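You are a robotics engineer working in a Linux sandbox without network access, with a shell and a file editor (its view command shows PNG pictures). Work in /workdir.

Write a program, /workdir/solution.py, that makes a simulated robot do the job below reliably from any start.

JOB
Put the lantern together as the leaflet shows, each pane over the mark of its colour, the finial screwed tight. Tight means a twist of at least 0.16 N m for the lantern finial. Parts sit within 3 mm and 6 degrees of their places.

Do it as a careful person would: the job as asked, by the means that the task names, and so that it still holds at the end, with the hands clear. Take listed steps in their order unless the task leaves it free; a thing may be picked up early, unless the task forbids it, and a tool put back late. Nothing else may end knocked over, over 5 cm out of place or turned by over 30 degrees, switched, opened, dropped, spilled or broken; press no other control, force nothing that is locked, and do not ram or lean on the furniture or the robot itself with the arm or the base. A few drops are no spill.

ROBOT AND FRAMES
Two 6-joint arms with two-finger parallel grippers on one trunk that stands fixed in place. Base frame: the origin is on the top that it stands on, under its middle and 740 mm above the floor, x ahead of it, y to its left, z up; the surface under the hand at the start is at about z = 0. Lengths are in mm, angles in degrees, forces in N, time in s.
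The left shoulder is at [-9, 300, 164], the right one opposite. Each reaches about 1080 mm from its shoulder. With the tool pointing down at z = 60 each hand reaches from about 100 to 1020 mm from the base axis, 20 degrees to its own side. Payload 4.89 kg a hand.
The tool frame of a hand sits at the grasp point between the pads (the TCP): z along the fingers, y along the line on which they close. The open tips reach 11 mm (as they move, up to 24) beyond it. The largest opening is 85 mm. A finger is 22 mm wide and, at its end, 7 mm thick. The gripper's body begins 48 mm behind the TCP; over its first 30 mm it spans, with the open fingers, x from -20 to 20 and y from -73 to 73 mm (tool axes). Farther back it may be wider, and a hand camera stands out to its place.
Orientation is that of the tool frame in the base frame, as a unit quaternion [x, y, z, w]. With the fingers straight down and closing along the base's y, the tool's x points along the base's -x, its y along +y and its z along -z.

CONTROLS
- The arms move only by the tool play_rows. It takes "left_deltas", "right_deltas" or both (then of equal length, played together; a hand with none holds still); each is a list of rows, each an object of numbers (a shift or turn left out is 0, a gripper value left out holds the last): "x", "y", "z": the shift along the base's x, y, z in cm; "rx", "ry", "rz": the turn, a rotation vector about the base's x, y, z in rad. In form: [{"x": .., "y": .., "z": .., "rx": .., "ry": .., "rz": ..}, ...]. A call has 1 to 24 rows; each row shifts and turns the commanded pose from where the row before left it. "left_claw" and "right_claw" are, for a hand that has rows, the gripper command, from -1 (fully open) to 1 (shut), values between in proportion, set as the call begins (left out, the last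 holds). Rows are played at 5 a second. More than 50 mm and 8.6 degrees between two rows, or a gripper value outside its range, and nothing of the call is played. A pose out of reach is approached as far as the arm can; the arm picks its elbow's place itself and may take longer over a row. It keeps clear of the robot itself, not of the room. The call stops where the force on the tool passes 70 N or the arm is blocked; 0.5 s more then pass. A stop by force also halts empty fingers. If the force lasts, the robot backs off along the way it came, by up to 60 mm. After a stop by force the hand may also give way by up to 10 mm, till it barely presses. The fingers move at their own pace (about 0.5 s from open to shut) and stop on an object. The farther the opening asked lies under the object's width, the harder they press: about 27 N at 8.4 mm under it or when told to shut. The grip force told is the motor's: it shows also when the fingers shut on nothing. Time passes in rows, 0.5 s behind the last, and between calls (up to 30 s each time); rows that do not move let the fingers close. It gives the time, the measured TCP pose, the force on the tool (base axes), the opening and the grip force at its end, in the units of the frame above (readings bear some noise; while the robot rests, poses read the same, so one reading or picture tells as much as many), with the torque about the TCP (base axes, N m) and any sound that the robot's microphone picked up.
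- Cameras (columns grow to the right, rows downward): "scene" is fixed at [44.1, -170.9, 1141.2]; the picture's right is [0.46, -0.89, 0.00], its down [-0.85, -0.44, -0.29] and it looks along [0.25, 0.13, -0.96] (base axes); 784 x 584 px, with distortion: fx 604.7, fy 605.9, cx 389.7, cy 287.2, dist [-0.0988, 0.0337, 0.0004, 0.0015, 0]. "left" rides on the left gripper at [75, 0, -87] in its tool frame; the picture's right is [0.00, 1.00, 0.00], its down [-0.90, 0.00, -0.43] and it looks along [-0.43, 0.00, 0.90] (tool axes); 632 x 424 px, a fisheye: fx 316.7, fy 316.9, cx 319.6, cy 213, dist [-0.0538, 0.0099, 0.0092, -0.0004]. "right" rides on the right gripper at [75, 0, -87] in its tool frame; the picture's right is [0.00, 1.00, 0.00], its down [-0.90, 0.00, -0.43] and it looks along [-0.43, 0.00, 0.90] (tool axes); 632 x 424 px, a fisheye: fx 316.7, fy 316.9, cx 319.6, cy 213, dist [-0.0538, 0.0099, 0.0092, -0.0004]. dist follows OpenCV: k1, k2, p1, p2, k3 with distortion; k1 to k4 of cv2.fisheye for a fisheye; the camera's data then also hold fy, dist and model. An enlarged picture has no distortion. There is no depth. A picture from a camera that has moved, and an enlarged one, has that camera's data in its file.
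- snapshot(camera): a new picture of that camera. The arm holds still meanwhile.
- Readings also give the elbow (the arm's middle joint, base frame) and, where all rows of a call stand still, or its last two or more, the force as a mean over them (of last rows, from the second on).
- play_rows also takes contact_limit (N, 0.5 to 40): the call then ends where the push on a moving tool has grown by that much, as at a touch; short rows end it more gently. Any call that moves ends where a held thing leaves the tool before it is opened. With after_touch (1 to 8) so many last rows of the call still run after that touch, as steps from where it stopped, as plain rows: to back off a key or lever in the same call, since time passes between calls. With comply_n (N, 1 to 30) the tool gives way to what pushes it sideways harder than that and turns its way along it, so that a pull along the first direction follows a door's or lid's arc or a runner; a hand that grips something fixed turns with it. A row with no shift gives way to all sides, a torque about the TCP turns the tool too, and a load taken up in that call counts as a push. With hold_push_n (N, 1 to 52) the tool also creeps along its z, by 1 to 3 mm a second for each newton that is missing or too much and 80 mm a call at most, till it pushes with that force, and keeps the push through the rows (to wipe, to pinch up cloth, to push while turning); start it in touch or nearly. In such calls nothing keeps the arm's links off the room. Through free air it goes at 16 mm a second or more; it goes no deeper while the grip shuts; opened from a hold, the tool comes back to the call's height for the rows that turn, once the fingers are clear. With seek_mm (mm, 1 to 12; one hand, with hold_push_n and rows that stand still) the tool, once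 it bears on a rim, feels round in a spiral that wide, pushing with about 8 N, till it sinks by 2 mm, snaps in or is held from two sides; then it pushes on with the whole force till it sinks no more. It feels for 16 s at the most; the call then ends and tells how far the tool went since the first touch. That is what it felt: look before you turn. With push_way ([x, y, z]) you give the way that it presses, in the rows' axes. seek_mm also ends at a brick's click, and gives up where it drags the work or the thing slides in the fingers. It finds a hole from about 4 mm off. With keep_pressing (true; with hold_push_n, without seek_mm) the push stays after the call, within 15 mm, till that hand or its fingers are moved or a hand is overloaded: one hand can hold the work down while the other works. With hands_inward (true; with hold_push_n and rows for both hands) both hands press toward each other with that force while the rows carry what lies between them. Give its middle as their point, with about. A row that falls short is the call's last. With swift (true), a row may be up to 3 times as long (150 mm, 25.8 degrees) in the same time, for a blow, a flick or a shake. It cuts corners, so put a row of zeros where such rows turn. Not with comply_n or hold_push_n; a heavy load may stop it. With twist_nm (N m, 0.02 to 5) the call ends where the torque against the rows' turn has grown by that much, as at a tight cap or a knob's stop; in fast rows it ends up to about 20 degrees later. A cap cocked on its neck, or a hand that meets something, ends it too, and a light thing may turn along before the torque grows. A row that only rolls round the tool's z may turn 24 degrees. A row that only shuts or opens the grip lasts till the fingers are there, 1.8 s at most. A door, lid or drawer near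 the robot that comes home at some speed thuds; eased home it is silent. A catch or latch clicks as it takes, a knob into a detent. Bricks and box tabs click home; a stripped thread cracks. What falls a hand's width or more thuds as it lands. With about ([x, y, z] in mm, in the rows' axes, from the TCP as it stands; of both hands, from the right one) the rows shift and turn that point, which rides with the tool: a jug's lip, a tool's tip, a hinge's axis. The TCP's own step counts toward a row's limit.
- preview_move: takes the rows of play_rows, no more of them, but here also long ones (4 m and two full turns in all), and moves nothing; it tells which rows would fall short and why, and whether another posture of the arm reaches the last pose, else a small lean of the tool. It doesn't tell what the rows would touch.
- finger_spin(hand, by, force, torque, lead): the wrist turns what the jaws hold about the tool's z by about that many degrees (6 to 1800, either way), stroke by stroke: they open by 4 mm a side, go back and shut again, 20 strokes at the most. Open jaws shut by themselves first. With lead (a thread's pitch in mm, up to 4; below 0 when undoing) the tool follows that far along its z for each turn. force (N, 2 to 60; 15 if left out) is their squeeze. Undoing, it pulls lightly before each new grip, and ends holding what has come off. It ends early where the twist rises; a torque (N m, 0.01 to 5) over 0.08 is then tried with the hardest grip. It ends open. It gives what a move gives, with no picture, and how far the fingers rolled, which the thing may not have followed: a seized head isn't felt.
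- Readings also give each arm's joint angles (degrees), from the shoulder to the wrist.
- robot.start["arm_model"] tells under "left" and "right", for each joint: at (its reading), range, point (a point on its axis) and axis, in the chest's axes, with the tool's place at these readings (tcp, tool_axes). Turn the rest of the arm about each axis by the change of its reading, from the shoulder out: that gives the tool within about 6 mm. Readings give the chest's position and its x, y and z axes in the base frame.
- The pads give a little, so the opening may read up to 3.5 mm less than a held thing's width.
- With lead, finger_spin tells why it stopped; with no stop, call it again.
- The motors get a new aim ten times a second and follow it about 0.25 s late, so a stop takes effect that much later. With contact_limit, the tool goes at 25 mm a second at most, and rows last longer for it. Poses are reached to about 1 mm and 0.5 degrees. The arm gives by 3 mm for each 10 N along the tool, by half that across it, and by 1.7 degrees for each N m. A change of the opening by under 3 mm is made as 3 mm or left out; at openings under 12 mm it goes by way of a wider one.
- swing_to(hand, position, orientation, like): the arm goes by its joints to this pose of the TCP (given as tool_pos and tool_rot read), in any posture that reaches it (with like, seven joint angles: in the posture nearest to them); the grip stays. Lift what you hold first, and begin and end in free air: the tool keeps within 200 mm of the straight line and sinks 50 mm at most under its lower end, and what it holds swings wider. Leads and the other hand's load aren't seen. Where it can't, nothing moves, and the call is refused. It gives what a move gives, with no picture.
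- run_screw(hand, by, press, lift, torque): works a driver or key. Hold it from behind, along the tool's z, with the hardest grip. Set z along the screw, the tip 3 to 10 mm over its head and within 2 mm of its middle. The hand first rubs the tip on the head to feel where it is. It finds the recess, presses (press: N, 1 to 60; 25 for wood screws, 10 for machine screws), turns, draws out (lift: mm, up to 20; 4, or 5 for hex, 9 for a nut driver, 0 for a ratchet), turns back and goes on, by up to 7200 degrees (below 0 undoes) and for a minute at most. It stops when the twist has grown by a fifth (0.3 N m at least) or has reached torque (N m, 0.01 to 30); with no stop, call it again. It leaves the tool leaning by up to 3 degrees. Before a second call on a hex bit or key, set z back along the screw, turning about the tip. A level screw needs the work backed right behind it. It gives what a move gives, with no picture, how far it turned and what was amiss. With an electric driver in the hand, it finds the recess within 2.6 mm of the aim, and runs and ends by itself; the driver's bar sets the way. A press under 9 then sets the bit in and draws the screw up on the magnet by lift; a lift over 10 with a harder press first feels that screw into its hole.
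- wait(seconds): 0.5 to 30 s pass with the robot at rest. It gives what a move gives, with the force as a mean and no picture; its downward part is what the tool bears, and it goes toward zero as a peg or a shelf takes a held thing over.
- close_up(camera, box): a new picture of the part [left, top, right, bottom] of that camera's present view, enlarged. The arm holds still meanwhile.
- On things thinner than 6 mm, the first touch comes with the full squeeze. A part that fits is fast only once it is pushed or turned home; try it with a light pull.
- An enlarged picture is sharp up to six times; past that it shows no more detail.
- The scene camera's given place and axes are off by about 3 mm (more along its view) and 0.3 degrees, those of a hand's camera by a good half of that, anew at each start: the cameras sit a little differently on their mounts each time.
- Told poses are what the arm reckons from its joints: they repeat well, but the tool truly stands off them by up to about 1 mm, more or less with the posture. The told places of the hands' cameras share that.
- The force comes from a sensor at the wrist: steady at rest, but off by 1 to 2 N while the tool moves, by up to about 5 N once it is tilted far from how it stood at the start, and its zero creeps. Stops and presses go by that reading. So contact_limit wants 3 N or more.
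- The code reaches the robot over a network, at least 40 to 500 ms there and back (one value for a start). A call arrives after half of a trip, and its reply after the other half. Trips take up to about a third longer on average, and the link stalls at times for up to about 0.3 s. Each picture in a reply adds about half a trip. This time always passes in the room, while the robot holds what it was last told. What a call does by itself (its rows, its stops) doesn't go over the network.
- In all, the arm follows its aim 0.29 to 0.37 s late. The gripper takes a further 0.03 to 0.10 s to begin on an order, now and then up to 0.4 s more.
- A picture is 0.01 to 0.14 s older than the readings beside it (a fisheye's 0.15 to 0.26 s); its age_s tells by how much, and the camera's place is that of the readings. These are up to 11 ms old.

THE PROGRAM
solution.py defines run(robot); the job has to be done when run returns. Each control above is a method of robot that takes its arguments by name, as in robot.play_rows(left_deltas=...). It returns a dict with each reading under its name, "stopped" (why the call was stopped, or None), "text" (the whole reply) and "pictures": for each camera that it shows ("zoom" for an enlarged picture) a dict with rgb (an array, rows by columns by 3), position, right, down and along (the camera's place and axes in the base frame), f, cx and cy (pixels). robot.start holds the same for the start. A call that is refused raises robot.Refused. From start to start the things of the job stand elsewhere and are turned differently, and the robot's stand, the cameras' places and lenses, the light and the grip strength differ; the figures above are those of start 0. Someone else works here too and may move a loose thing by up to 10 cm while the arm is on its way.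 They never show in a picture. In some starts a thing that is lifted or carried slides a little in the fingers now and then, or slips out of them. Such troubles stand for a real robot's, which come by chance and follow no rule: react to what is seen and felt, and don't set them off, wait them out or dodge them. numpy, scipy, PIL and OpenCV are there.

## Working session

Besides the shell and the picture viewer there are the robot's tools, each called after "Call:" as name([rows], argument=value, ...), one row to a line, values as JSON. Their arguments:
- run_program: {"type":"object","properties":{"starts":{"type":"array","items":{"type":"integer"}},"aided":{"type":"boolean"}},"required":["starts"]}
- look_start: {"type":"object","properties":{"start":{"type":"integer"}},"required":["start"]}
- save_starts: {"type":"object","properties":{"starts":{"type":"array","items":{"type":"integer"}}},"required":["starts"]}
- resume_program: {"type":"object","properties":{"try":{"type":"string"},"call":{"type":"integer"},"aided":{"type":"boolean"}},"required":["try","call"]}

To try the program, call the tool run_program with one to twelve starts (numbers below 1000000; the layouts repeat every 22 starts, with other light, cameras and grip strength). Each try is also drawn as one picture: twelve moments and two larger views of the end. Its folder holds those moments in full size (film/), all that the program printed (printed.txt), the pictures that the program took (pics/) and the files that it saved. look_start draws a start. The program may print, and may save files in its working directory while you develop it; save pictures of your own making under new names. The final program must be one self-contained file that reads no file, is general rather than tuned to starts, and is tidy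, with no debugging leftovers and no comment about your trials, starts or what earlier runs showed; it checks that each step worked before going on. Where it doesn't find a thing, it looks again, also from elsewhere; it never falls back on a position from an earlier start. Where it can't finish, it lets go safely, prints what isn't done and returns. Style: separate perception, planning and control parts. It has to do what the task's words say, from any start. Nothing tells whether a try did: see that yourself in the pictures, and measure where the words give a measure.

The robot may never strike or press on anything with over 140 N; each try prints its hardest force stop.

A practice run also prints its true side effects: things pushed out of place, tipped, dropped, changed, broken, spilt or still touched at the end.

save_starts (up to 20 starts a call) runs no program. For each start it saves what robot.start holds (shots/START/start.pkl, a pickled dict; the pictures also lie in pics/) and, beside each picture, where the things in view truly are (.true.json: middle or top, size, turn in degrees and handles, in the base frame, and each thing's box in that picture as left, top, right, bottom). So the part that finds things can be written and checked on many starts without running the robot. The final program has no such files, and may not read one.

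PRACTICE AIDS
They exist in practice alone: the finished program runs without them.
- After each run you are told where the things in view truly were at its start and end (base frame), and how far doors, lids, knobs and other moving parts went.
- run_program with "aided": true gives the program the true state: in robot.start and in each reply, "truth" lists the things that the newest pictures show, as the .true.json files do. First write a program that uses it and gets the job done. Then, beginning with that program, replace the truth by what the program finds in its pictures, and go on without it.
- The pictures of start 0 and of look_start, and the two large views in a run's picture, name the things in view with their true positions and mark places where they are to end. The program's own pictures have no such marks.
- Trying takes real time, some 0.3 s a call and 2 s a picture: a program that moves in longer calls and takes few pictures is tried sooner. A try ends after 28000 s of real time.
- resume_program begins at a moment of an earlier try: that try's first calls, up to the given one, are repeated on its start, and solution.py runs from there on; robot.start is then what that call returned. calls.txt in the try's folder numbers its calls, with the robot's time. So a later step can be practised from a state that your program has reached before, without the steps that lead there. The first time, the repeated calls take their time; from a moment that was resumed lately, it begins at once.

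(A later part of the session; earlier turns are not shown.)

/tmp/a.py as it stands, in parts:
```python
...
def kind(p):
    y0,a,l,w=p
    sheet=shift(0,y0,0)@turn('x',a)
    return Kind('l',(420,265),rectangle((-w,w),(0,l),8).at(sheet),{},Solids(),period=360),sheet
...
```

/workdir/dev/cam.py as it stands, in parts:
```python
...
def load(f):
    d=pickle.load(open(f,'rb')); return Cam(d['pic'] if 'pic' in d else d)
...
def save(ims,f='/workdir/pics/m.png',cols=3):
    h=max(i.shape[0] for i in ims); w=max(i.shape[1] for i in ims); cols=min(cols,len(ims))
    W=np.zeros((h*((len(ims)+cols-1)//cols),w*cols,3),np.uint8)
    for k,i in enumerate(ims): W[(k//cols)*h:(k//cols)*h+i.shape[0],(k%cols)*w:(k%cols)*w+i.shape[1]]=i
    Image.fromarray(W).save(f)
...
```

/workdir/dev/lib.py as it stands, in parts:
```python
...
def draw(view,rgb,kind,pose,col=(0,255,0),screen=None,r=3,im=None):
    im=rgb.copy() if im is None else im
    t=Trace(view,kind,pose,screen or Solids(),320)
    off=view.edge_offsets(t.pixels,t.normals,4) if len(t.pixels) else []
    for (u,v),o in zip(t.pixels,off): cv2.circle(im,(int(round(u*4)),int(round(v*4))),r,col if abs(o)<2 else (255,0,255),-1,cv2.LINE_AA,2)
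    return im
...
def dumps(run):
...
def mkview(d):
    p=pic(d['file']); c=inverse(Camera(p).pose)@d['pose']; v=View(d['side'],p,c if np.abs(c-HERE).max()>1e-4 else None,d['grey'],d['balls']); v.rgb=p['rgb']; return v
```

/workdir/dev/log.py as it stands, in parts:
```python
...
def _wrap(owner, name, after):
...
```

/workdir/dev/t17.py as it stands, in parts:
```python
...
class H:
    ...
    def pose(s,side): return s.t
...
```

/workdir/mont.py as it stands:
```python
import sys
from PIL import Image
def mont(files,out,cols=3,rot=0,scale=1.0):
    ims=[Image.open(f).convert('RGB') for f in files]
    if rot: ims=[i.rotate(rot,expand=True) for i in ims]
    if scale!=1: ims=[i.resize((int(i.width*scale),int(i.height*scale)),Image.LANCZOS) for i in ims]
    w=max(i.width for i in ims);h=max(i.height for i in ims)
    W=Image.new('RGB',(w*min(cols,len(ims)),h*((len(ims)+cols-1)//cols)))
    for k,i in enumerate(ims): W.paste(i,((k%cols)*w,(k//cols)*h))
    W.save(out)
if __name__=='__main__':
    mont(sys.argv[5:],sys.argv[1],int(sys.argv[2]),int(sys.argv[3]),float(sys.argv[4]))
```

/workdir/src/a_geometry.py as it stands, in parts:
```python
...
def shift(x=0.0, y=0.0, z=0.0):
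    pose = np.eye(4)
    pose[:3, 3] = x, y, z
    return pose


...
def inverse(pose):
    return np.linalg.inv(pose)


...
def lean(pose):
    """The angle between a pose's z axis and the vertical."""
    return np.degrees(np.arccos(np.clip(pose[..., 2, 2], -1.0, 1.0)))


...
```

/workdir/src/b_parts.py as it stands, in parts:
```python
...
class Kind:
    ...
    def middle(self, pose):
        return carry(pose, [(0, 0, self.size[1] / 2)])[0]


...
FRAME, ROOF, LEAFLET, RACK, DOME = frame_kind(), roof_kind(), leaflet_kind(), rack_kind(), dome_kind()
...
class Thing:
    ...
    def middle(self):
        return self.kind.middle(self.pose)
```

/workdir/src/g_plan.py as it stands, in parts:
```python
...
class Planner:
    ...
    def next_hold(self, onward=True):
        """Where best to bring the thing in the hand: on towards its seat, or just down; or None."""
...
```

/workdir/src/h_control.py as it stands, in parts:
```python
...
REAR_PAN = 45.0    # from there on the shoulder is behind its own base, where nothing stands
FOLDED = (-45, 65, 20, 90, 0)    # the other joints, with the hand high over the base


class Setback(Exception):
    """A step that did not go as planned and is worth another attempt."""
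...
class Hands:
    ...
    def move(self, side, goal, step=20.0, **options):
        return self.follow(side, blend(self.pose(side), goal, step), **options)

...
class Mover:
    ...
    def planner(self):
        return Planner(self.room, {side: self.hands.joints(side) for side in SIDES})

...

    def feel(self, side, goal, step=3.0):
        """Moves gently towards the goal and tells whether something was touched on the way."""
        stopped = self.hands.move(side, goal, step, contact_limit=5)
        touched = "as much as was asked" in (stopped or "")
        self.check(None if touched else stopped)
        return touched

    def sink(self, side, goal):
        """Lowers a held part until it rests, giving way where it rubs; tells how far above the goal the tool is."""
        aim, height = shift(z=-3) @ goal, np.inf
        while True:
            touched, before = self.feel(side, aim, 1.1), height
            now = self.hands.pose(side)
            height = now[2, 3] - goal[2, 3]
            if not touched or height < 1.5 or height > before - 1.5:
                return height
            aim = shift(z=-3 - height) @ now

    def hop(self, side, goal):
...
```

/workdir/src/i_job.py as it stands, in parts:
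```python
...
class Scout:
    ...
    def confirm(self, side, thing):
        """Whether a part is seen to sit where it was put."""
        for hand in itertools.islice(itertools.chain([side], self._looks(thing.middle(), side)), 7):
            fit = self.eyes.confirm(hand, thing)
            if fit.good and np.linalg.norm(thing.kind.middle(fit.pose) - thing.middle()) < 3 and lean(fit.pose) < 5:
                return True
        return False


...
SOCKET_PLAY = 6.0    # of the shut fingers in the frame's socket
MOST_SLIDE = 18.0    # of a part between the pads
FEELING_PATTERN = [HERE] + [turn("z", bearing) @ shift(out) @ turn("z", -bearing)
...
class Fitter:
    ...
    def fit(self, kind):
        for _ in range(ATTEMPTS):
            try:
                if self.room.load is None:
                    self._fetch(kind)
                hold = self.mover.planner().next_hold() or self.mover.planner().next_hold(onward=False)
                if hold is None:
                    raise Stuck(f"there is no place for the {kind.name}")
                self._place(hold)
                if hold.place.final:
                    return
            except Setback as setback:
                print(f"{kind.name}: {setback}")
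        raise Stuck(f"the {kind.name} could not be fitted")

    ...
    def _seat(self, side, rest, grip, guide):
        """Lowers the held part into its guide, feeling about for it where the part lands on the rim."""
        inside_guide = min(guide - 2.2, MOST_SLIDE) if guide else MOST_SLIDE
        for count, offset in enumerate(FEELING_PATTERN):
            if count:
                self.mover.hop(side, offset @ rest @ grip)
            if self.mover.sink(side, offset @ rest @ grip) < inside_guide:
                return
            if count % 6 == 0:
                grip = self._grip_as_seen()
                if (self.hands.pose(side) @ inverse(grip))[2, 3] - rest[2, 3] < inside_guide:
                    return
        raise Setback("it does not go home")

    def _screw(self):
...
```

```bash
cd /workdir && cat src/g_plan.py; cat dev/log.py dev/rev.py dev/t17.py
```

```text
# ============================================================================ planning: grips and moves

GRIP_TILTS = (0, 15, 30, 40, 45, 50, 60, 75, 90, 105, 120, 135, 180)    # of the hand against the part's axis
STEEPEST = 50.0    # the most that a hand leans over the table
NARROW_LEEWAY, WIDE_LEEWAY = 9.0, 20.0    # how much wider than a part the fingers open, at least and where there is room


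def grips(kind):
    """The ways to hold a part, as poses of the tool in the part's frame."""
    handling, (width, height) = HANDLING[kind], kind.size
    for tilt in GRIP_TILTS:
        pinch = height - handling.pinch if tilt > 120 and 180 in kind.pitches else handling.pinch
        over_table = {0: pinch, 90: width / 2, 180: height - pinch}
        depths = [(over_table[pitch] - 2 - 11 * np.sin(slant)) / np.cos(slant) for pitch in kind.pitches
                  if (slant := np.radians(abs(pitch - tilt))) < np.radians(STEEPEST + 1)]
        for flip in (0, 180) if depths else ():
            yield (shift(z=pinch) @ turn("y", -tilt) @ FINGERS_DOWN @ turn("z", flip)
                   @ shift(z=min(*depths, 10.0) - finger_reach(handling.width)))


@dataclass(eq=False)
class Place:
    """Where a thing may rest, in any of several poses."""
    poses: np.ndarray
    carrier: Thing = None
    cost: float = 0.0

    @property
    def final(self):
        return self.carrier is not None and self.carrier.kind is FRAME


@dataclass(eq=False)
class Hold:
    """How a hand holds a thing at a place, and the straight way out from there."""
    side: str
    grip: np.ndarray
    place: Place
    pose: np.ndarray
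    lift: np.ndarray
    postures: np.ndarray
    opening: float
    cost: float


class Planner:
    """Plans for the room and the arms as they are at one moment."""

    def __init__(self, room, postures):
        self.room, self.postures = room, postures
        self.pans = {side: room.pans(side, postures[side][0]) for side in SIDES}
        self.parkings = functools.cache(self._parkings)

    def _parkings(self, side):
        """Postures in which an arm can wait: the present one, then others from its own side inward."""
        now, (low, high) = self.postures[side], self.pans[side]
        low, high = min(max(low, -75), high), max(min(high, 75), low)
        options = np.array([self.room.arms[side].posture(pan, out, height)
                            for pan in np.linspace(low, high, int((high - low) / 15) + 2)
                            for out, height in ((380, 380), (270, 520), (460, 640), (180, 640))])
        options[:, 5] = np.clip(now[5], -90, 90)
        return [now, *options[self.room.clearance(side, options) > 0]]

    def homes(self, side):
        """Postures to withdraw to, the best first."""
        return sorted(self.parkings(side)[1:], key=lambda parking: np.abs(parking - (-20, -15, 98, 0, 0, 0))[:3].sum())

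    def other_can_yield(self, side, postures):
        return any(self.room.from_other(side, postures, parking).min() > 0 for parking in self.parkings(other(side)))

    def journey(self, side, goal, onward=()):
        """A way for the other arm to step aside, and one to the goal, from which the onward postures are free."""
        here, (there, *parkings) = self.postures[side], self.parkings(other(side))
        needed, passed = np.vstack([goal, *onward]), np.linspace(here, goal, 12)

        def merit(parking):
            spare = [min(self.room.from_other(side, postures, parking).min(), 150) for postures in (needed, passed)]
            return sum(spare) - 0.2 * np.abs(parking - there).max()

        for parking in [there, *sorted(parkings, key=merit, reverse=True)[:10]]:
            if self.room.from_other(side, needed, parking).min() > 0:
                way = self.room.route(side, here, goal, parking)
                if way is not None:
                    aside = way[:0] if parking is there else self.room.route(other(side), there, parking, here)
                    if aside is not None:
                        return aside, way
        return None

    def _reachable(self, side, postures, hand=None, solids=None):
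        low, high = self.pans[side]
        within = (postures[..., :1] >= low) & (postures[..., :1] <= high)
        return self.room.clearance(side, np.where(within, postures, np.nan), hand, solids)

    def viewpoints(self, side, point, away):
        """Postures that show the point to a hand from that far away, each unlike the ones before."""
        load = self.room.load
        back = shift(-100 if load and load.side == side and load.thing.kind is ROOF else 0, 0, -away)
        for slant in (0, 30, 55):
            tools = np.array([shift(*point) @ turn("z", yaw) @ turn("y", slant) @ FINGERS_DOWN @ turn("z", roll) @ back
                              for yaw in range(0, 360, 30) for roll in ((0, 90, 180, 270) if slant else (0,))])
            postures = self.room.arms[side].joints(tools)
            usable = [k for k in np.flatnonzero(self._reachable(side, postures) > 0) if self.other_can_yield(side, postures[[k]])]
            chosen = sorted(usable, key=lambda k: np.abs(postures[k] - self.postures[side]).max())[:1]
            while len(chosen) < min(3, len(usable)):
                chosen.append(max(usable, key=lambda k: angle_between(tools[chosen], tools[k]).min()))
            yield from postures[chosen]

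    def hold(self, thing, place, side, grip):
        """The best way for a hand to have the thing at a place with that grip, or None."""
        handling, arm = HANDLING[thing.kind], self.room.arms[side]
        poses, tools = place.poses, place.poses @ grip
        slant = 180 - lean(tools[0])
        if slant > (handling.tilt if place.final else STEEPEST) + 4:
            return None
        solids, body = self.room.solids(without=[thing]), thing.kind.solids.at(poses[0])
        around = self.room.solids(without=[thing, *self.room.all_of(LEAFLET)])
        top = (around if place.final else around + body).top(poses[0, :3, 3], 110)
        lifts = np.tile(max(70.0, top + 22 - body.rims()[:, 2].min()) * UP, (len(poses), 1))
        if slant > 5 and not place.final:
            lifts = np.vstack([lifts, tools[:, :3, 2] * lifts[:, 2:] / tools[:, 2:3, 2]])
            poses, tools = np.vstack([poses, poses]), np.vstack([tools, tools])
        lines = twist(np.pad(np.linspace(0 * lifts, lifts, 4).reshape(-1, 3), ((0, 0), (0, 3)))).reshape(4, -1, 4, 4) @ tools
        postures = arm.joints(lines)
        spare = self._reachable(side, postures, hand_balls(handling.width + NARROW_LEEWAY), solids).min(0)
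        openings = handling.width + np.clip(NARROW_LEEWAY + 2 * spare - 4, NARROW_LEEWAY, WIDE_LEEWAY)
        holds = []
        for k in np.flatnonzero((spare > 0) & (np.ptp(postures[..., 5], axis=0) < 90)):
            hidden = not place.final and solids.hide(thing.kind.middle(poses[k])[None], carry(lines[-1, k], [HAND_CAMERA]))[0]
            across = max(0.0, -arm.side * tools[k, 1, 3])
            cost = (0.6 * slant + across / 30 + np.hypot(*lifts[k, :2]) / 40 + 15 * hidden - min(spare[k], 18)
                    + 15 * arm.strain(postures[:, k]).max() + np.abs(postures[-1, k] - self.postures[side]).max() / 60)
            holds.append(Hold(side, grip, place, poses[k], shift(*lifts[k]), postures[:, k], openings[k], cost))
        holds.sort(key=lambda hold: hold.cost)
        return next((hold for hold in holds if self.other_can_yield(side, hold.postures)), None)

    def frame_drag(self):
        """If the frame stands where a shoulder has to pass: a hold in its socket, and the shortest drag that clears it."""
        frame = self.room.all_of(FRAME)[0]
        others = self.room.solids(without=[frame]) + self.room.trunk

        def shoulder_gap(drag):
            return min(self.room.shoulder_gaps(side, ALL_PANS, frame.solids().at(drag)).min() for side in SIDES)

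        if shoulder_gap(HERE) > 0:
            return None
        grip = shift(z=HANDLING[FRAME].pinch) @ FINGERS_DOWN @ shift(z=-finger_reach(0))
        place = Place(np.array([frame.pose @ turn("z", 45 * k) for k in range(8)]))
        holds = sorted(filter(None, (self.hold(frame, place, side, grip) for side in SIDES)), key=lambda hold: hold.cost)
        for length, bearing in itertools.product(range(10, 40, 5), np.radians(range(0, 360, 10))):
            drag = shift(length * np.cos(bearing), length * np.sin(bearing))
            if shoulder_gap(drag) > 6 and others.distance(frame.solids().at(drag).rims()).min() > 12:
                for hold in holds:
                    if self.hold(frame, Place((drag @ hold.pose)[None]), hold.side, grip):
                        return hold, drag
        return None

    def seats(self, kind):
        """The free places for a part in the lantern."""
        handling, frame = HANDLING[kind], self.room.all_of(FRAME)[0]
        base = self.room.all_of(handling.base)[0].pose @ shift(z=handling.seat)
        if kind not in PANES.values():
            return [Place(kind.alike(base), frame)]
        grooves = [base @ turn("z", 45 * k) @ shift(GROOVE_APOTHEM) @ turn("z", 90)
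                   for k, colour in enumerate(MARK_COLOURS) if PANES[colour] is kind]
        return [Place(kind.alike(groove), frame) for groove in grooves if not self.room.pane_in(groove)]

    def stopovers(self, thing):
        """Places where a part can be set down, to be taken anew in another way or by the other hand."""
        kind, solids = thing.kind, self.room.solids(without=[thing])
        if kind in PANES.values():
            return [Place(kind.alike(slot), rack) for rack in self.room.all_of(RACK)
                    for slot in rack.pose @ RACK_SLOTS if not self.room.pane_in(slot)]
        points = spread(np.arange(150, 700, 20), np.arange(-700, 700, 20), [15])
        points = points[(self.room.table.find_simplex(points[:, :2]) >= 0)]
        elbow_room = np.minimum((solids + self.room.trunk).distance(points) - kind.size[0] / 2, 100)
        from_bases = np.array([np.linalg.norm(points[:, :2] - arm.base[:2], axis=1) for arm in self.room.arms.values()])
        costs = (100 - elbow_room) / 4 + np.abs(from_bases - 480).min(0) / 20 + np.linalg.norm(points - thing.middle(), axis=1) / 60
        costs[elbow_room < 25] = np.inf
        places = []
        for _ in range(8):
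            best = costs.argmin()
            if np.isfinite(costs[best]):
                spot = shift(*points[best, :2])
                places.append(Place(kind.alike(spot), cost=costs[best]))
                places += [Place((spot @ turn("z", yaw) @ kind.resting(90))[None], cost=costs[best])
                           for yaw in range(0, 360, 30) if 90 in kind.pitches]
                costs[np.linalg.norm(points - points[best], axis=1) < 90] = np.inf
        return places

    def _mover(self, thing):
        """A function that gives the cheapest single move of the thing from a place to one of some others."""
        options = list(grips(thing.kind))
        hold = functools.cache(lambda place, side, k: self.hold(thing, place, side, options[k]))

        def cheapest(origin, targets):
            moves = [(source.cost + target.cost + place.cost, source)
                     for side in SIDES for k in range(len(options)) for place in targets
                     if (target := hold(place, side, k)) and (source := hold(origin, side, k))]
            return min(moves, key=lambda move: move[0], default=None)
        return cheapest

    def _stages(self, thing, cheapest):
        """The seats, then the places one move away from those, and so on."""
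        stage, rest = self.seats(thing.kind), None
        while stage:
            yield stage
            rest = self.stopovers(thing) if rest is None else rest
            moves = {place: move for place in rest if (move := cheapest(place, stage))}
            for place, move in moves.items():
                place.cost += move[0]
            rest = [place for place in rest if place not in moves]
            stage = sorted(moves, key=lambda place: place.cost)

    def first_move(self, things):
        """The first of the fewest moves that fit one of the things: that thing and the hold to take it with; or None."""
        movers = [self._mover(thing) for thing in things]
        origins = [Place(thing.kind.alike(thing.pose)) for thing in things]
        for stages in itertools.zip_longest(*map(self._stages, things, movers), fillvalue=[]):
            moves = [(move[0], thing, move[1]) for thing, cheapest, origin, stage in zip(things, movers, origins, stages)
                     if (move := cheapest(origin, stage))]
            if moves:
                return min(moves, key=lambda move: move[0])[1:]
        return None

    def next_hold(self, onward=True):
        """Where best to bring the thing in the hand: on towards its seat, or just down; or None."""
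        load = self.room.load
        stages = self._stages(load.thing, self._mover(load.thing)) if onward else [self.stopovers(load.thing)]
        for stage in stages:
            holds = [hold for place in stage if (hold := self.hold(load.thing, place, load.side, load.grip))]
            if holds:
                return min(holds, key=lambda hold: hold.cost + hold.place.cost)
        return None


# ---- development logging (not part of the final program)
import time as _time
_LOG = open("log.txt", "w", buffering=1)
_ST = {"truth": None, "n": 0, "pic": 0, "t0": _time.time()}
_NAMES = {"cup": "candle cup", "rack": "pane holder", "leaflet": "leaflet"}


def _log(*a):
    print(f"[{_ST['n']}]", *a, file=_LOG)


def _r(v, n=1):
    return np.round(np.asarray(v, float), n).tolist()


def _true(kind, point):
    name = _NAMES.get(kind.name, "lantern " + kind.name.split()[-1])
    c = [t for t in _ST["truth"] or [] if t["name"] == name]
    return min(c, key=lambda t: np.linalg.norm(np.array(t["centre"]) - point), default=None)


def _fit(f):
    if f is None:
        return "None"
    m = f.kind.middle(f.pose)
    s = f"{f.kind.name} {_r(m)} yaw{heading(f.pose, 2 if 45 < lean(f.pose) < 135 else 0):.1f} lean{lean(f.pose):.1f} s{f.support:.2f} p{f.paint:.2f} v{f.share:.2f} m{f.merit:.0f} {'GOOD' if f.good else 'bad'} pic{getattr(f.view, 'n', '')}"
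    t = _true(f.kind, m)
    if t:
        c = carry(f.pose, [(0, 0, {"candle": 35.5}.get(f.kind.name, f.kind.size[1] / 2))])[0]
        s += f" err{_r(c - t['centre'])} T(yaw{t['yaw']:.0f} tilt{t['tilt']})"
    return s


class _Robot:
    def __init__(self, robot):
        self._robot, self.start, self.Refused = robot, robot.start, robot.Refused

    def __getattr__(self, name):
        def call(**k):
            out = getattr(self._robot, name)(**k)
            _ST["n"] += 1
            _ST["truth"] = out.get("truth") or _ST["truth"]
            if out.get("stopped") and "as much as was asked" not in out["stopped"] or out.get("sound"):
                _log("  STOP", name, out.get("stopped"), out.get("sound"))
            return out
        return call


def _wrap(owner, name, after):
    inner = owner[name] if isinstance(owner, dict) else getattr(owner, name)

    def outer(*a, **k):
        try:
            out = inner(*a, **k)
        except (Setback, Stuck) as e:
            _log(f"  !{name} {type(e).__name__} {e}")
            raise
        text = after(out, *a, **k)
        if text:
            _log(text)
        return out
    owner.__setitem__(name, outer) if isinstance(owner, dict) else setattr(owner, name, outer)


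import pickle as _pickle
_DUMP = open("dump.pkl", "wb")


def _dump(**k):
    _pickle.dump(dict(n=_ST["n"], truth=_ST["truth"], **k), _DUMP)
    _DUMP.flush()


def _tag(view, eyes, side, picture):
    view.n = _ST["n"]
    load = eyes.room.load
    _dump(side=side, pose=view.pose.copy(), grey=eyes.greys[side], balls=view.balls, tool=eyes.hands.pose(side),
          things=[(t.kind.name, t.pose.copy(), t.fitted) for t in eyes.room.things], opening=eyes.hands.opening(side),
          load=load and (load.side, load.thing.kind.name, load.grip, eyes.hands.pose(load.side)))


def _hand(out, eyes):
    load = eyes.room.load
    d = untwist(inverse(eyes.hands.pose(load.side) @ inverse(load.grip)) @ out.pose)
    return f"  in_hand d{_r(d)} " + _fit(out)


_wrap(Eyes, "_view", _tag)
_wrap(globals(), "search", lambda f, *a, **k: "  search " + _fit(f))
_wrap(globals(), "read_slot", lambda f, *a, **k: "    slot " + _fit(f))
_wrap(globals(), "calibration", lambda o, *a: f"calibration {_r(untwist(o[0]), 2)} {_r(o[1][:3, 3])}")
_wrap(Eyes, "in_hand", _hand)
_wrap(Eyes, "confirm", lambda f, e, s, t: f"  confirm d{_r(f.kind.middle(f.pose) - t.middle())} " + _fit(f))
_wrap(Mover, "try_to_go", lambda o, m, side, goal, *a, **k: None if o else f"  NO WAY {side} {_r(goal, 0)} from {_r(m.hands.joints(side), 0)} other {_r(m.hands.joints(other(side)), 0)}")
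_wrap(Mover, "feel", lambda o, m, side, goal, *a: f"    feel {side} touched={o} off{_r(m.hands.pose(side)[:3, 3] - goal[:3, 3])} F{m.hands.reading[side + '_force']}")
_wrap(Mover, "sink", lambda o, m, side, goal: f"  sink h{o:.1f} {m.room.load.thing.kind.name}")
_wrap(Eyes, "measure", lambda f, *a, **k: "  measure " + _fit(f))
_wrap(Mover, "slide", lambda o, m, side, goal, *a: f"  slide off{_r(m.hands.pose(side)[:3, 3] - goal[:3, 3])} {angle_between(m.hands.pose(side), goal):.2f}" if distance(m.hands.pose(side), goal) > 0.45 else None)
_wrap(Hands, "grip", lambda o, h, side, w: f"  grip {w} -> {o}")
_wrap(Hands, "spin", lambda o, h, side, *a: f"  spin {o} z{h.pose(side)[2, 3]} rolled {h.reading.get('fingers rolled')} T{h.reading[side + '_ft_torque']} {h.reading['stopped']}")
_wrap(Planner, "first_move", lambda o, *a: f"PICK {o[0].kind.name} {o[1].side} at {_r(o[0].middle(), 0)} tilt{180 - lean(o[1].grip):.0f} cost{o[1].cost:.0f} q{_r(o[1].postures[0], 0)} t={_time.time() - _ST['t0']:.0f}" if o else "PICK none")
_wrap(Planner, "next_hold", lambda o, *a, **k: f"PUT final={o.place.final} {_r(o.pose[:3, 3], 0)} lean{lean(o.pose):.0f} cost{o.cost:.0f} q{_r(o.postures[0], 0)}" if o else "PUT none")
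for _name in ("_fetch", "_place"):
    _wrap(Fitter, _name, lambda *a: None)
_wrap(Scout, "survey", lambda o, s: "SURVEY " + "; ".join(f"{t.kind.name} {_r(t.middle()[:2], 0)}" for t in s.room.things))
_plain_run = run


def run(robot):
    _plain_run(_Robot(robot))
    _log(f"END t={_time.time() - _ST['t0']:.0f}")
"""Compact review of run logs: python3 dev/rev.py runs/023* ..."""
import sys,re,ast,os
import numpy as np
for d in sys.argv[1:]:
    L=open(os.path.join(d,'log.txt')).read().splitlines()
    print('=====',d,L[-1][:80])
    surveyed=False; seq=[]; nb=0
    for k,l in enumerate(L):
        n=l.split(']')[0]+']'
        m=re.search(r'err(\[[^\]]*\])',l); e=np.array(ast.literal_eval(m.group(1))) if m else None
        if 'SURVEY' in l:
            surveyed=True; print(n,'survey done; bad searches',nb); continue
        if 'PICK' in l and 'none' not in l:
            m=re.search(r'PICK (.*?) (left|right) .*tilt(\d+)',l); seq.append(f"{n}{m.group(1).replace(' pane','')}:{m.group(2)[0]}{m.group(3) if m.group(3)!='0' else ''}"); continue
        if 'PUT final=False' in l: seq[-1]+='~'; continue
        show=False
        if '!' in l or 'NO WAY' in l or 'none' in l: show=True
        if 'STOP' in l and 'torque asked' not in l: show=True
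        if ' sink h' in l and float(re.search(r'h(-?[\d.]+)',l.split('sink')[1]).group(1))>2: show=True
        if 'search' in l and not surveyed or 'measure' in l or 'search' in l and 'GOOD' in l and 'measure' not in L[min(k+1,len(L)-1)]:
            if 'bad' in l:
                nb+=1; show=surveyed and ' v0.0' not in l
            elif surveyed and e is not None and 2.2<np.abs(e[:2]).max(): show=True
            elif 'frame' in l and float(re.search(r' p([\d.]+)',l).group(1))<0.6: show=True
        if 'in_hand' in l:
            dd=np.array(ast.literal_eval(re.search(r' d(\[[^\]]*\])',l).group(1)))
            show='bad' in l or (e is not None and (np.abs(e[:2]).max()>1.7 or abs(e[2])>2.5)) or np.abs(dd).max()>2.5
        if 'confirm' in l:
            dd=np.array(ast.literal_eval(re.search(r' d(\[[^\]]*\])',l).group(1)))
            show='bad' in l or np.abs(dd).max()>2
        if show: print(l[:170])
    print(' '.join(seq))
"""re-run in_hand / confirm of logged runs and compare with truth"""
exec(open('/workdir/dev/lib2.py').read())
import re,collections
NM={'cup':'candle cup'}
res=collections.defaultdict(list)
class H:
    def __init__(s,t): s.t=t
    def pose(s,side): return s.t
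for run in sys.argv[1:]:
    D=dumps(run); seen=0
    for l in open(run+'/log.txt'):
        m=re.match(r'\[(\d+)\]   (in_hand|confirm) d\[.*?\] ([a-z ]+) \[',l)
        if not m or 'pane' in m[3]: continue
        if m[3]=='candle':
            seen+=1
            if seen>6: continue
        d=D[int(m[1])]; v=mkview(d); kind=KINDS[m[3]]
        E=Eyes.__new__(Eyes); E.close=lambda *a:v; E.room=Room.__new__(Room)
        if m[2]=='in_hand':
            side,_,grip,tool=d['load']; E.hands=H(tool); E.room.load=Load(side,Thing(kind,HERE),grip); pose=tool@inverse(grip); f=E.in_hand()
        else:
            pose=d['things'][-1][1]; E.screen=lambda w:together([Solids()]+[KINDS[a].solids.at(p) for a,p,_ in d['things'][:-1]]); f=E.confirm('',Thing(kind,pose))
        t=[t for t in d['truth'] if t['name']==NM.get(m[3],'lantern '+m[3])]
        c=carry(f.pose,[(0,0,{'candle':35.5}.get(m[3],kind.size[1]/2))])[0]
        if t: res[m[2],m[3]].append((f.support,c-t[0]['centre'],lean(f.pose),t[0]['tilt'],untwist(inverse(pose)@f.pose),f'{run[-3:]}:{m[1]}',f.good))
for k in sorted(res):
    r=res[k]; print(k,len(r),'support',np.round(np.percentile([x[0] for x in r],[0,10,50]),2),'err z mean/sd',np.round([np.mean([x[1][2] for x in r]),np.std([x[1][2] for x in r])],1))
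    for x in r:
        if not x[6] or abs(x[1][2])>2.5 or abs(x[2]-x[3])>2: print('    ',x[5],f's{x[0]:.2f}',np.round(x[1],1),f'lean{x[2]:.1f} T{x[3]}','d',np.round(x[4],1))
```

```bash
cd /workdir && python3 - <<'EOF'
import re
def sub(path, old, new):
    s=open(path).read()
    assert s.count(old)==1,(path,old,s.count(old))
    open(path,'w').write(s.replace(old,new))

sub('src/i_job.py','MOST_SLIDE = 18.0','MOST_SLIDE = 23.0')
sub('src/h_control.py','''FOLDED = (-45, 65, 20, 90, 0)    # the other joints, with the hand high over the base
''','''FOLDED = (-45, 65, 20, 90, 0)    # the other joints, with the hand high over the base
LIGHT_PUSH, FIRM_PUSH = 5.0, 12.0    # N
''')
sub('src/h_control.py','''    def feel(self, side, goal, step=3.0):
        """Moves gently towards the goal and tells whether something was touched on the way."""
        stopped = self.hands.move(side, goal, step, contact_limit=5)''','''    def feel(self, side, goal, step=3.0, push=LIGHT_PUSH):
        """Moves gently towards the goal and tells whether something was touched on the way."""
        stopped = self.hands.move(side, goal, step, contact_limit=push)''')
sub('src/h_control.py','''    def sink(self, side, goal):
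        """Lowers a held part until it rests, giving way where it rubs; tells how far above the goal the tool is."""
        aim, height = shift(z=-3) @ goal, np.inf
        while True:
            touched, before = self.feel(side, aim, 1.1), height
            now = self.hands.pose(side)
            height = now[2, 3] - goal[2, 3]
            if not touched or height < 1.5 or height > before - 1.5:
                return height
            aim = shift(z=-3 - height) @ now
''','''    def sink(self, side, goal, guide):
        """Lowers a held part until it rests, more firmly if it binds in its guide; tells how far above the goal it is."""
        aim, height, push = shift(z=-3) @ goal, np.inf, LIGHT_PUSH
        while True:
            touched, before = self.feel(side, aim, 1.1, push), height
            now = self.hands.pose(side)
            height = now[2, 3] - goal[2, 3]
            stalled = height > before - 1.5
            if not touched or height < 1.5 or stalled and (push == FIRM_PUSH or not 4 < height < guide - 3):
                return height
            aim, push = shift(z=-3 - height) @ now, FIRM_PUSH if stalled else push
''')
sub('src/i_job.py','self.mover.sink(side, offset @ rest @ grip) <','self.mover.sink(side, offset @ rest @ grip, guide) <')
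sub('src/i_job.py','''        raise Setback("it does not go home")
''','''        self.room.load.doubtful = True
        raise Setback("it does not go home")
''')
sub('src/f_room.py','''    grip: np.ndarray


class Room''','''    grip: np.ndarray
    doubtful: bool = False    # it may sit askew in the fingers


class Room''')
sub('src/i_job.py','''                hold = self.mover.planner().next_hold() or self.mover.planner().next_hold(onward=False)
''','''                planner, onward = self.mover.planner(), not self.room.load.doubtful
                hold = planner.next_hold(onward) or planner.next_hold(not onward)
''')
sub('src/i_job.py','''            if fit.good and np.linalg.norm(thing.kind.middle(fit.pose) - thing.middle()) < 3 and lean(fit.pose) < 5:
                return True
''','''            *aside, up = thing.kind.middle(fit.pose) - thing.middle()
            if fit.good and np.hypot(*aside) < 3 and abs(up) < 3 + 2 * thing.kind.blur and lean(fit.pose) < 5:
                return True
''')
sub('dev/log.py','''_wrap(Mover, "sink", lambda o, m, side, goal: ''','''_wrap(Mover, "sink", lambda o, m, side, goal, *a: ''')
EOF
python3 dev/t17.py runs/033_* 2>&1 | tail -30
```

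```text
('confirm', 'candle') 5 support [0.91 0.91 0.93] err z mean/sd [1.3 0.3]
('confirm', 'cup') 6 support [0.98 0.98 0.98] err z mean/sd [-0.5  0.2]
('confirm', 'dome') 11 support [0.58 0.79 0.94] err z mean/sd [1.7 1. ]
     205:358 s0.94 [ 1.4 -0.4  2.9] lean0.9 T0 d [-0.  -0.5  2.7 -0.2 -0.9 -0. ]
     205:361 s0.97 [ 1.3 -0.5  2.8] lean0.9 T0 d [-0.6 -0.5  2.6 -0.1  0.9 -0. ]
('confirm', 'finial') 5 support [0.81 0.83 0.87] err z mean/sd [0.2 0.3]
('confirm', 'roof') 5 support [0.82 0.83 0.84] err z mean/sd [-0.6  0.1]
('in_hand', 'candle') 11 support [0.6  0.6  0.78] err z mean/sd [1.6 0.3]
('in_hand', 'cup') 7 support [0.89 0.92 0.95] err z mean/sd [-0.9  0.3]
('in_hand', 'dome') 5 support [0.82 0.83 0.84] err z mean/sd [0.9 0.6]
('in_hand', 'finial') 12 support [0.73 0.74 0.75] err z mean/sd [-0.8  0.8]
('in_hand', 'roof') 5 support [0.3 0.5 0.8] err z mean/sd [-0.6  0.9]
     192:331 s0.30 [-1.  -1.6 -2.5] lean1.3 T5 d [-0.7  0.1 -3.9  0.1  1.2 -0.3]
```

```bash
cd /workdir && sed -e 's/if not x\[6\] or abs(x\[1\]\[2\])>2.5 or abs(x\[2\]-x\[3\])>2:/if k[0]=="in_hand" and k[1] in ("dome","roof","finial"):/' dev/t17.py > dev/t18.py && python3 dev/t18.py runs/033_* runs/032_* 2>&1 | tail -60; cat dev/lib2.py; cat dev/drawlog.py
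```

```text
('confirm', 'candle') 10 support [0.91 0.91 0.92] err z mean/sd [1.2 0.2]
('confirm', 'cup') 11 support [0.97 0.98 0.98] err z mean/sd [-0.5  0.2]
('confirm', 'dome') 16 support [0.58 0.75 0.9 ] err z mean/sd [1.5 1. ]
('confirm', 'finial') 9 support [0.81 0.84 0.87] err z mean/sd [0.1 0.3]
('confirm', 'roof') 10 support [0.8  0.81 0.84] err z mean/sd [-0.6  0.2]
('in_hand', 'candle') 16 support [0.6  0.61 0.78] err z mean/sd [1.7 0.3]
('in_hand', 'cup') 13 support [0.89 0.93 0.95] err z mean/sd [-0.9  0.4]
('in_hand', 'dome') 12 support [0.72 0.81 0.85] err z mean/sd [1.3 0.6]
     187:360 s0.84 [-0.1 -1.   1.8] lean0.7 T0 d [ 1.5 -0.2  1.2 -0.1 -1.2  0. ]
     191:325 s0.84 [-2.6  0.5  1.1] lean1.4 T0 d [-2.1  0.6  1.2  0.   1.4  0. ]
     192:351 s0.85 [-1.8 -1.2  0.5] lean1.6 T0 d [-2.7 -0.9  0.4  0.1  1.9  0. ]
     205:347 s0.82 [ 0.5 -0.4  0. ] lean0.4 T0 d [-0.9 -0.5  3.2  0.  -0.   0. ]
     210:337 s0.83 [-2.7  0.2  1. ] lean1.3 T1 d [-1.9  0.3  1.  -0.4  0.9 -0. ]
     177:349 s0.98 [-0.1  1.1  2.2] lean0.5 T1 d [-1.1 -1.3  2.6  0.2  0.  -0.2]
     177:365 s0.85 [-2.  -0.   1.7] lean1.1 T0 d [-0.9  0.8  1.6 -0.3  1.2 -0. ]
     177:370 s0.86 [-1.9 -0.1  1.6] lean1.7 T0 d [-1.3  1.   1.6 -0.5  2.4  0. ]
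     181:388 s0.72 [-2.1  2.8  1.1] lean2.0 T0 d [-1.8  0.1  0.8 -0.2  1.9 -0. ]
     183:381 s0.87 [-2.8 -0.2  1.1] lean2.1 T0 d [-2.6 -0.4  0.9  0.1  2.  -0. ]
     184:335 s0.81 [-1.  -1.1  1.4] lean1.3 T1 d [ 1.7 -0.4  1.  -0.  -1.4 -0. ]
     186:331 s0.91 [-2.8  0.4  1.7] lean2.3 T0 d [-2.5  0.7  1.2 -0.2  2.3  0. ]
('in_hand', 'finial') 20 support [0.55 0.72 0.75] err z mean/sd [-0.7  1.1]
     187:381 s0.74 [-0.4 -0.1  0.5] lean0.3 T1 d [-0.6 -0.2  1.3  0.  -0.3 -0. ]
     187:396 s0.73 [-0.1 -0.8 -1.9] lean1.6 T1 d [ 1.1  0.1 -3.4 -0.6 -1.4 -0. ]
     191:344 s0.93 [-0.   1.4 -1.7] lean88.9 T90 d [ 0.9 -0.7 -1.2 -0.1 -1.2 -0. ]
     191:362 s0.75 [ 0.4 -0.7 -1. ] lean0.5 T1 d [-0.5  0.8 -0.6  0.4 -0.1 -0. ]
     191:380 s0.75 [ 0.3  1.2 -0.6] lean1.5 T1 d [ 0.7  1.  -0.1  0.2 -1.5  0. ]
     192:382 s0.91 [ 0.  -3.  -0.3] lean0.5 T0 d [ 2.   0.1 -1.2 -0.2 -0.3  0.1]
     192:399 s0.74 [ 0.2 -0.9 -1.3] lean1.3 T0 d [-0.5 -1.1 -1.4 -0.2 -1.2  0. ]
     205:380 s0.94 [-0.5  0.4 -2.3] lean89.6 T90 d [ 1.5 -0.2  1.  -0.3 -0.6 -0.1]
     205:395 s0.74 [-0.5  0.4  0.3] lean0.6 T0 d [ 0.6 -0.8 -0.3  0.  -0.5 -0.1]
     205:413 s0.76 [ 1.5 -0.5 -0.6] lean1.5 T0 d [ 0.3  0.1 -0.3 -0.  -1.3 -0. ]
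     210:358 s0.89 [ 2.  -1.3 -0.1] lean0.5 T0 d [ 1.2  0.1 -0.4  0.3 -0.1 -0.1]
     210:377 s0.74 [ 0.9 -1.  -0.7] lean1.2 T0 d [ 1.1  0.1 -1.   0.  -1.3  0. ]
     177:395 s0.55 [-0.1  1.2  1.6] lean0.8 T0 d [-0.9 -1.2  0.8  0.2 -0.7 -0.2]
     177:410 s0.62 [-0.7  1.3  1.1] lean3.2 T1 d [ 1.3  1.2  1.8 -0.4 -2.8 -0.1]
     181:409 s0.88 [ 1.6 -3.4 -1.2] lean0.5 T1 d [ 2.8 -0.1 -0.1 -0.2 -0.4  0.1]
     181:425 s0.74 [ 2.2  0.2 -3.4] lean0.4 T0 d [ 1.  -0.5 -3.6 -0.1  0.5  0. ]
     184:355 s0.89 [ 0.7 -0.9 -0.8] lean0.2 T0 d [ 0.5  0.1 -1.5 -0.1 -0.2  0.1]
     184:372 s0.73 [-0.3  1.5 -0.4] lean1.3 T0 d [ 1.6  0.8 -0.4 -0.  -1.5 -0. ]
     186:351 s0.92 [ 2.2 -2.  -0.3] lean0.6 T0 d [ 1.5  0.8 -1.7 -0.1  0.8  0.1]
     186:369 s0.81 [ 0.6  0.7 -1.5] lean1.5 T0 d [ 1.1  0.3 -0.5 -0.1 -1.6 -0. ]
('in_hand', 'roof') 10 support [0.3  0.73 0.8 ] err z mean/sd [-0.5  0.7]
     187:340 s0.79 [-1.4 -0.2 -0.2] lean0.4 T0 d [-0.3 -0.2 -0.7 -0.4 -0.3 -0.1]
     191:307 s0.80 [-0.7  0.3 -0.3] lean0.2 T0 d [-0.6  0.7 -0.   0.1 -0.2 -0.2]
     192:331 s0.30 [-1.  -1.6 -2.5] lean1.3 T5 d [-0.7  0.1 -3.9  0.1  1.2 -0.3]
     205:327 s0.82 [ 0.4  0.7 -0.2] lean0.8 T1 d [ 0.3  0.1 -0.6  0.1 -0.4  0.1]
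     210:319 s0.83 [-0.4  0.5 -0.2] lean0.3 T0 d [-0.3  1.5 -1.9  0.4 -0.3  0.1]
     177:331 s0.79 [-0.7  1.2 -0.3] lean0.3 T0 d [-0.3  1.3 -7.4  0.2 -0.2  1. ]
     181:370 s0.80 [-0.5  0.7  0. ] lean0.3 T0 d [-0.1  0.2  0.2 -0.3 -0.1  0.1]
     183:364 s0.78 [-0.7 -0.3 -0.1] lean0.0 T0 d [-1.1 -0.4 -3.7 -0.1 -0.1  0.3]
     184:315 s0.81 [-1.   0.1 -0.5] lean0.4 T0 d [ 0.4 -0.1 -0.6  0.2 -0.1 -0.1]
     186:311 s0.81 [-1.   0.4 -0.7] lean0.5 T0 d [-0.3  0.5 -0.3 -0.1 -0.2 -0.1]
exec(open('/workdir/dev/lib.py').read())
LAY=json.load(open('/workdir/dev/layouts.json'))
KN={'frame':FRAME,'roof':ROOF,'holder':RACK,'leaflet':LEAFLET,'cup':CUP,'candle':CANDLE,'dome':DOME,'finial':FINIAL,'pane':PANES['red']}
def layout(s):
    L=[list(t) for t in LAY[str(s%22)]]
    if s%22==1 and not any(t[0]=='dome' for t in L): L.append(['dome',[38,-544,17],0])
    out=[]
    for n,c,y in L:
        if n=='holder' or any(t.kind is KN[n] and np.hypot(*(t.middle()[:2]-c[:2]))<20 for t in out): continue
        P=shift(c[0],c[1],12 if n=='pane' else 0)@turn('z',y)
        if n=='finial': P=P@FINIAL.resting(90)
        out.append(Thing(KN[n],P))
    panes=[t for t in out if t.kind is KN['pane']]; fr=[t for t in out if t.kind is FRAME][0]
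    for sg in (-1,1):
        g=sorted([p for p in panes if (p.pose[1,3]-fr.pose[1,3])*sg>0],key=lambda p:p.pose[1,3])
        assert len(g)==4,(s,len(g))
        out.append(Thing(RACK,shift(*np.mean([p.pose[:2,3] for p in g],0),0)@turn('z',heading(g[0].pose))))
        for p,c in zip(g[::int(sg)],('red','blue','green','yellow') if sg>0 else ('yellow','red','blue','green')): p.kind=PANES[c]
    return out

def room_at(run,n=None):
    D=dumps(run); d=D[n or max(D)]; R=Room(pickle.load(open('/workdir/shots/0/start.pkl','rb')))
    R.things=[Thing(KINDS[nm],p) for nm,p,_ in d['things']]
    fr=R.all_of(FRAME)[0]
    for t,(_,_,f) in zip(R.things,d['things']):
        if f: t.carrier=fr
        elif t.kind in PANES.values(): t.carrier=min(R.all_of(RACK),key=lambda r:distance(r.pose,t.pose))
    R.outline_table(); return R
"""python3 dev/drawlog.py cols scale run:n,n  draw the logged in_hand/confirm fits (re-run)"""
exec(open('/workdir/dev/lib2.py').read())
import re
from mont import mont
fs=[]
for a in sys.argv[3:]:
    r,ns=a.split(':'); run=glob.glob(f'/workdir/runs/{r}')[0]; D=dumps(run)
    for n in map(int,ns.split(',')):
        d=D[n]; v=mkview(d)
        l=[l for l in open(run+'/log.txt') if l.startswith(f'[{n}]') and re.search('in_hand|confirm',l)][0]
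        kind=KINDS[re.search(r'\] ([a-z ]+) \[',l[8:])[1]]
        if 'in_hand' in l:
            side,_,grip,tool=d['load']; pose=tool@inverse(grip); pinch=tool@shift(z=finger_reach(HANDLING[kind].width)-10)
            f=max([refine(v,kind,shift(z=-s)@pose,pinch,(1.5,.7,4,.7,3,1),Solids(),2) for s in range(0,22,3)],key=lambda f:f.support); scr=Solids()
        else:
            nm,pose,_=d['things'][-1]; scr=together([Solids()]+[KINDS[a].solids.at(p) for a,p,_ in d['things'][:-1]])
            f=refine(v,kind,pose,shift(*kind.middle(pose)),(1.5,1.5,2,1.5,1.5,2),scr,2.5)
        print(a,n,kind.name,np.round(untwist(inverse(pose)@f.pose),1),f's{f.support:.2f} p{f.paint:.2f} v{f.share:.2f}')
        fn=f'/workdir/pics/r{len(fs)}.png'; Image.fromarray(draw(v,v.rgb,kind,f.pose,screen=scr,r=4)).save(fn); fs.append(fn)
mont(fs,'/workdir/pics/m.png',int(sys.argv[1]),0,float(sys.argv[2]))
```

```bash
cd /workdir && cat dev/lib.py; grep -h "in_hand.*dome\|sink.*dome" runs/033_*/log.txt runs/032_*/log.txt | cut -c1-170
```

```text
import sys,glob,json,pickle,time
sys.path.insert(0,'/workdir/dev')
for f in sorted(glob.glob('/workdir/src/[a-z]_*.py')): exec(compile(open(f).read(),f,'exec'))
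from PIL import Image
from cam import save,grid
def pic(f):
    if f.endswith('.pkl'):
        d=pickle.load(open(f,'rb')); return d['pic']
    p=json.load(open(f[:-4]+'.json')); p['rgb']=np.array(Image.open(f).convert('RGB')); return p
def draw(view,rgb,kind,pose,col=(0,255,0),screen=None,r=3,im=None):
    im=rgb.copy() if im is None else im
    t=Trace(view,kind,pose,screen or Solids(),320)
    off=view.edge_offsets(t.pixels,t.normals,4) if len(t.pixels) else []
    for (u,v),o in zip(t.pixels,off): cv2.circle(im,(int(round(u*4)),int(round(v*4))),r,col if abs(o)<2 else (255,0,255),-1,cv2.LINE_AA,2)
    return im
KINDS={k.name:k for k in [FRAME,ROOF,LEAFLET,RACK,DOME,CUP,CANDLE,FINIAL,*PANES.values()]}
def dumps(run):
    run=glob.glob(f'/workdir/runs/{run}')[0] if not run.startswith(('/','runs')) else run
    files=[f for f in sorted(glob.glob(f'{run}/pics/*.png'),key=lambda f:int(f.split('/')[-1].split('_')[0])) if '/000_' not in f]
    out={}
    with open(f'{run}/dump.pkl','rb') as f:
        for file in files:
            try: d=pickle.load(f)
            except Exception: break
            d['file']=file; out[d['n']]=d
    return out
def picfile(run,n): return dumps(run)[n]['file']
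def mkview(d):
    p=pic(d['file']); c=inverse(Camera(p).pose)@d['pose']; v=View(d['side'],p,c if np.abs(c-HERE).max()>1e-4 else None,d['grey'],d['balls']); v.rgb=p['rgb']; return v
[360]   in_hand d[0.5, -0.2, 0.9, -0.1, 0.0, -0.0] dome [342.1, 2.6, 270.5] yaw-110.8 lean0.5 s0.67 p0.96 v0.93 m78 GOOD pic360 err[0.1, -0.4, 1.5] T(yaw-177 tilt0)
[366]   sink h1.2 dome
[325]   in_hand d[-0.5, 0.4, 0.3, -0.2, 0.2, -0.0] dome [349.6, -88.3, 269.2] yaw14.4 lean0.5 s0.66 p0.96 v0.94 m76 GOOD pic325 err[-1.4, 0.7, 0.2] T(yaw21 tilt0)
[331]   sink h0.6 dome
[351]   in_hand d[-1.4, -1.1, 0.1, -0.1, 0.2, 0.0] dome [220.9, 13.0, 269.2] yaw18.0 lean0.1 s0.67 p0.93 v0.93 m76 GOOD pic351 err[-1.1, -1.0, 0.2] T(yaw-94 tilt0)
[357]   sink h0.6 dome
[347]   in_hand d[-1.3, 0.1, 1.1, -0.0, 0.3, -0.0] dome [243.1, 173.2, 269.9] yaw4.4 lean0.4 s0.40 p0.97 v0.90 m1 bad pic347 err[0.1, 0.2, -2.1] T(yaw-139 tilt0)
[353]   sink h-2.6 dome
[337]   in_hand d[-1.1, 0.3, 0.8, -0.4, -0.1, -0.0] dome [232.8, -153.7, 268.8] yaw-2.5 lean0.9 s0.60 p0.96 v0.97 m60 GOOD pic337 err[-2.2, 0.3, 0.8] T(yaw-25 tilt1)
[343]   sink h1.2 dome
[349]   in_hand d[-1.2, -1.3, 4.9, 0.0, 0.0, -0.1] dome [431.0, -339.0, 91.5] yaw179.9 lean0.3 s0.81 p1.00 v0.95 m137 GOOD pic349 err[-0.0, 1.0, 4.5] T(yaw136 tilt1)
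[353]   sink h4.9 dome
[365]   in_hand d[-1.7, 0.9, 2.8, -0.2, 0.7, -0.0] dome [185.4, -93.8, 271.9] yaw49.5 lean0.6 s0.73 p0.97 v0.94 m98 GOOD pic365 err[-2.6, -0.8, 2.9] T(yaw-160 tilt0)
[369]   sink h48.8 dome
[370]   in_hand d[-1.0, 1.1, 2.1, -0.4, 1.1, 0.0] dome [189.1, -93.2, 247.0] yaw50.1 lean0.5 s0.76 p0.97 v0.94 m106 GOOD pic370 err[-1.9, -0.2, 2.0] T(yaw-159 tilt0)
[374]   sink h48.2 dome
[381]   sink h2.3 dome
[388]   in_hand d[0.2, 0.1, 0.1, -0.3, -0.2, -0.0] dome [285.8, 84.8, 269.4] yaw-48.7 lean0.5 s0.68 p0.96 v0.97 m85 GOOD pic388 err[-1.2, 1.8, 0.4] T(yaw-62 tilt0)
[394]   sink h0.8 dome
[381]   in_hand d[-0.7, -0.5, 0.2, 0.0, -0.2, -0.0] dome [241.5, 173.9, 268.4] yaw5.3 lean0.1 s0.75 p0.97 v0.91 m99 GOOD pic381 err[-1.5, -0.1, 0.4] T(yaw-139 tilt0)
[387]   sink h0.6 dome
[335]   in_hand d[0.3, -0.4, 0.6, -0.1, 0.3, 0.0] dome [279.3, -78.4, 270.0] yaw-112.8 lean0.5 s0.71 p0.93 v0.97 m91 GOOD pic335 err[-0.7, -0.4, 1.0] T(yaw-16 tilt1)
[341]   sink h1.1 dome
[331]   in_hand d[-0.7, 0.7, 0.6, -0.4, 0.2, -0.0] dome [224.3, 192.7, 270.2] yaw14.7 lean0.5 s0.75 p0.99 v0.94 m105 GOOD pic331 err[-1.7, 0.7, 1.2] T(yaw20 tilt0)
[337]   sink h0.9 dome
```

```bash
cd /workdir && cat > dev/t19.py <<'EOF'
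exec(open('/workdir/dev/lib2.py').read())
from mont import mont
fs=[]
for r,n in (('033_start191',325),('033_start192',351),('032_start183',381),('032_start177',349)):
    d=dumps(r)[n]; v=mkview(d)
    side,_,grip,tool=d['load']; pose=tool@inverse(grip)
    t=[t for t in d['truth'] if 'dome' in t['name']][0]
    print(t, DOME.middle(pose))
    P=pose.copy(); P[:3,3]+=np.array(t['centre'])-DOME.middle(pose)
    fn=f'/workdir/pics/r{len(fs)}.png'; Image.fromarray(draw(v,v.rgb,DOME,pose,r=4)).save(fn); fs.append(fn)
mont(fs,'/workdir/pics/m.png',2,0,1.0)
EOF
python3 dev/t19.py
```

```text
{'name': 'lantern dome', 'centre': [351.0, -89.0, 269.0], 'size': [51.0, 48.0, 34.0], 'yaw': 21.0, 'tilt': 0, 'foot_top_z': [251.0, 286.0]} [350.14942781 -88.67090474 268.90566329]
{'name': 'lantern dome', 'centre': [222.0, 14.0, 269.0], 'size': [51.0, 48.0, 34.0], 'yaw': -94.0, 'tilt': 0, 'foot_top_z': [252.0, 286.0]} [221.8989064   14.40532764 269.04500608]
{'name': 'lantern dome', 'centre': [243.0, 174.0, 268.0], 'size': [51.0, 48.0, 34.0], 'yaw': -139.0, 'tilt': 0, 'foot_top_z': [251.0, 285.0]} [242.18528151 174.49889748 268.2275115 ]
{'name': 'lantern dome', 'centre': [431.0, -340.0, 87.0], 'size': [51.0, 48.0, 34.0], 'yaw': 136.0, 'tilt': 1, 'foot_top_z': [69.0, 104.0]} [ 429.73993497 -340.327868     86.61538573]
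```

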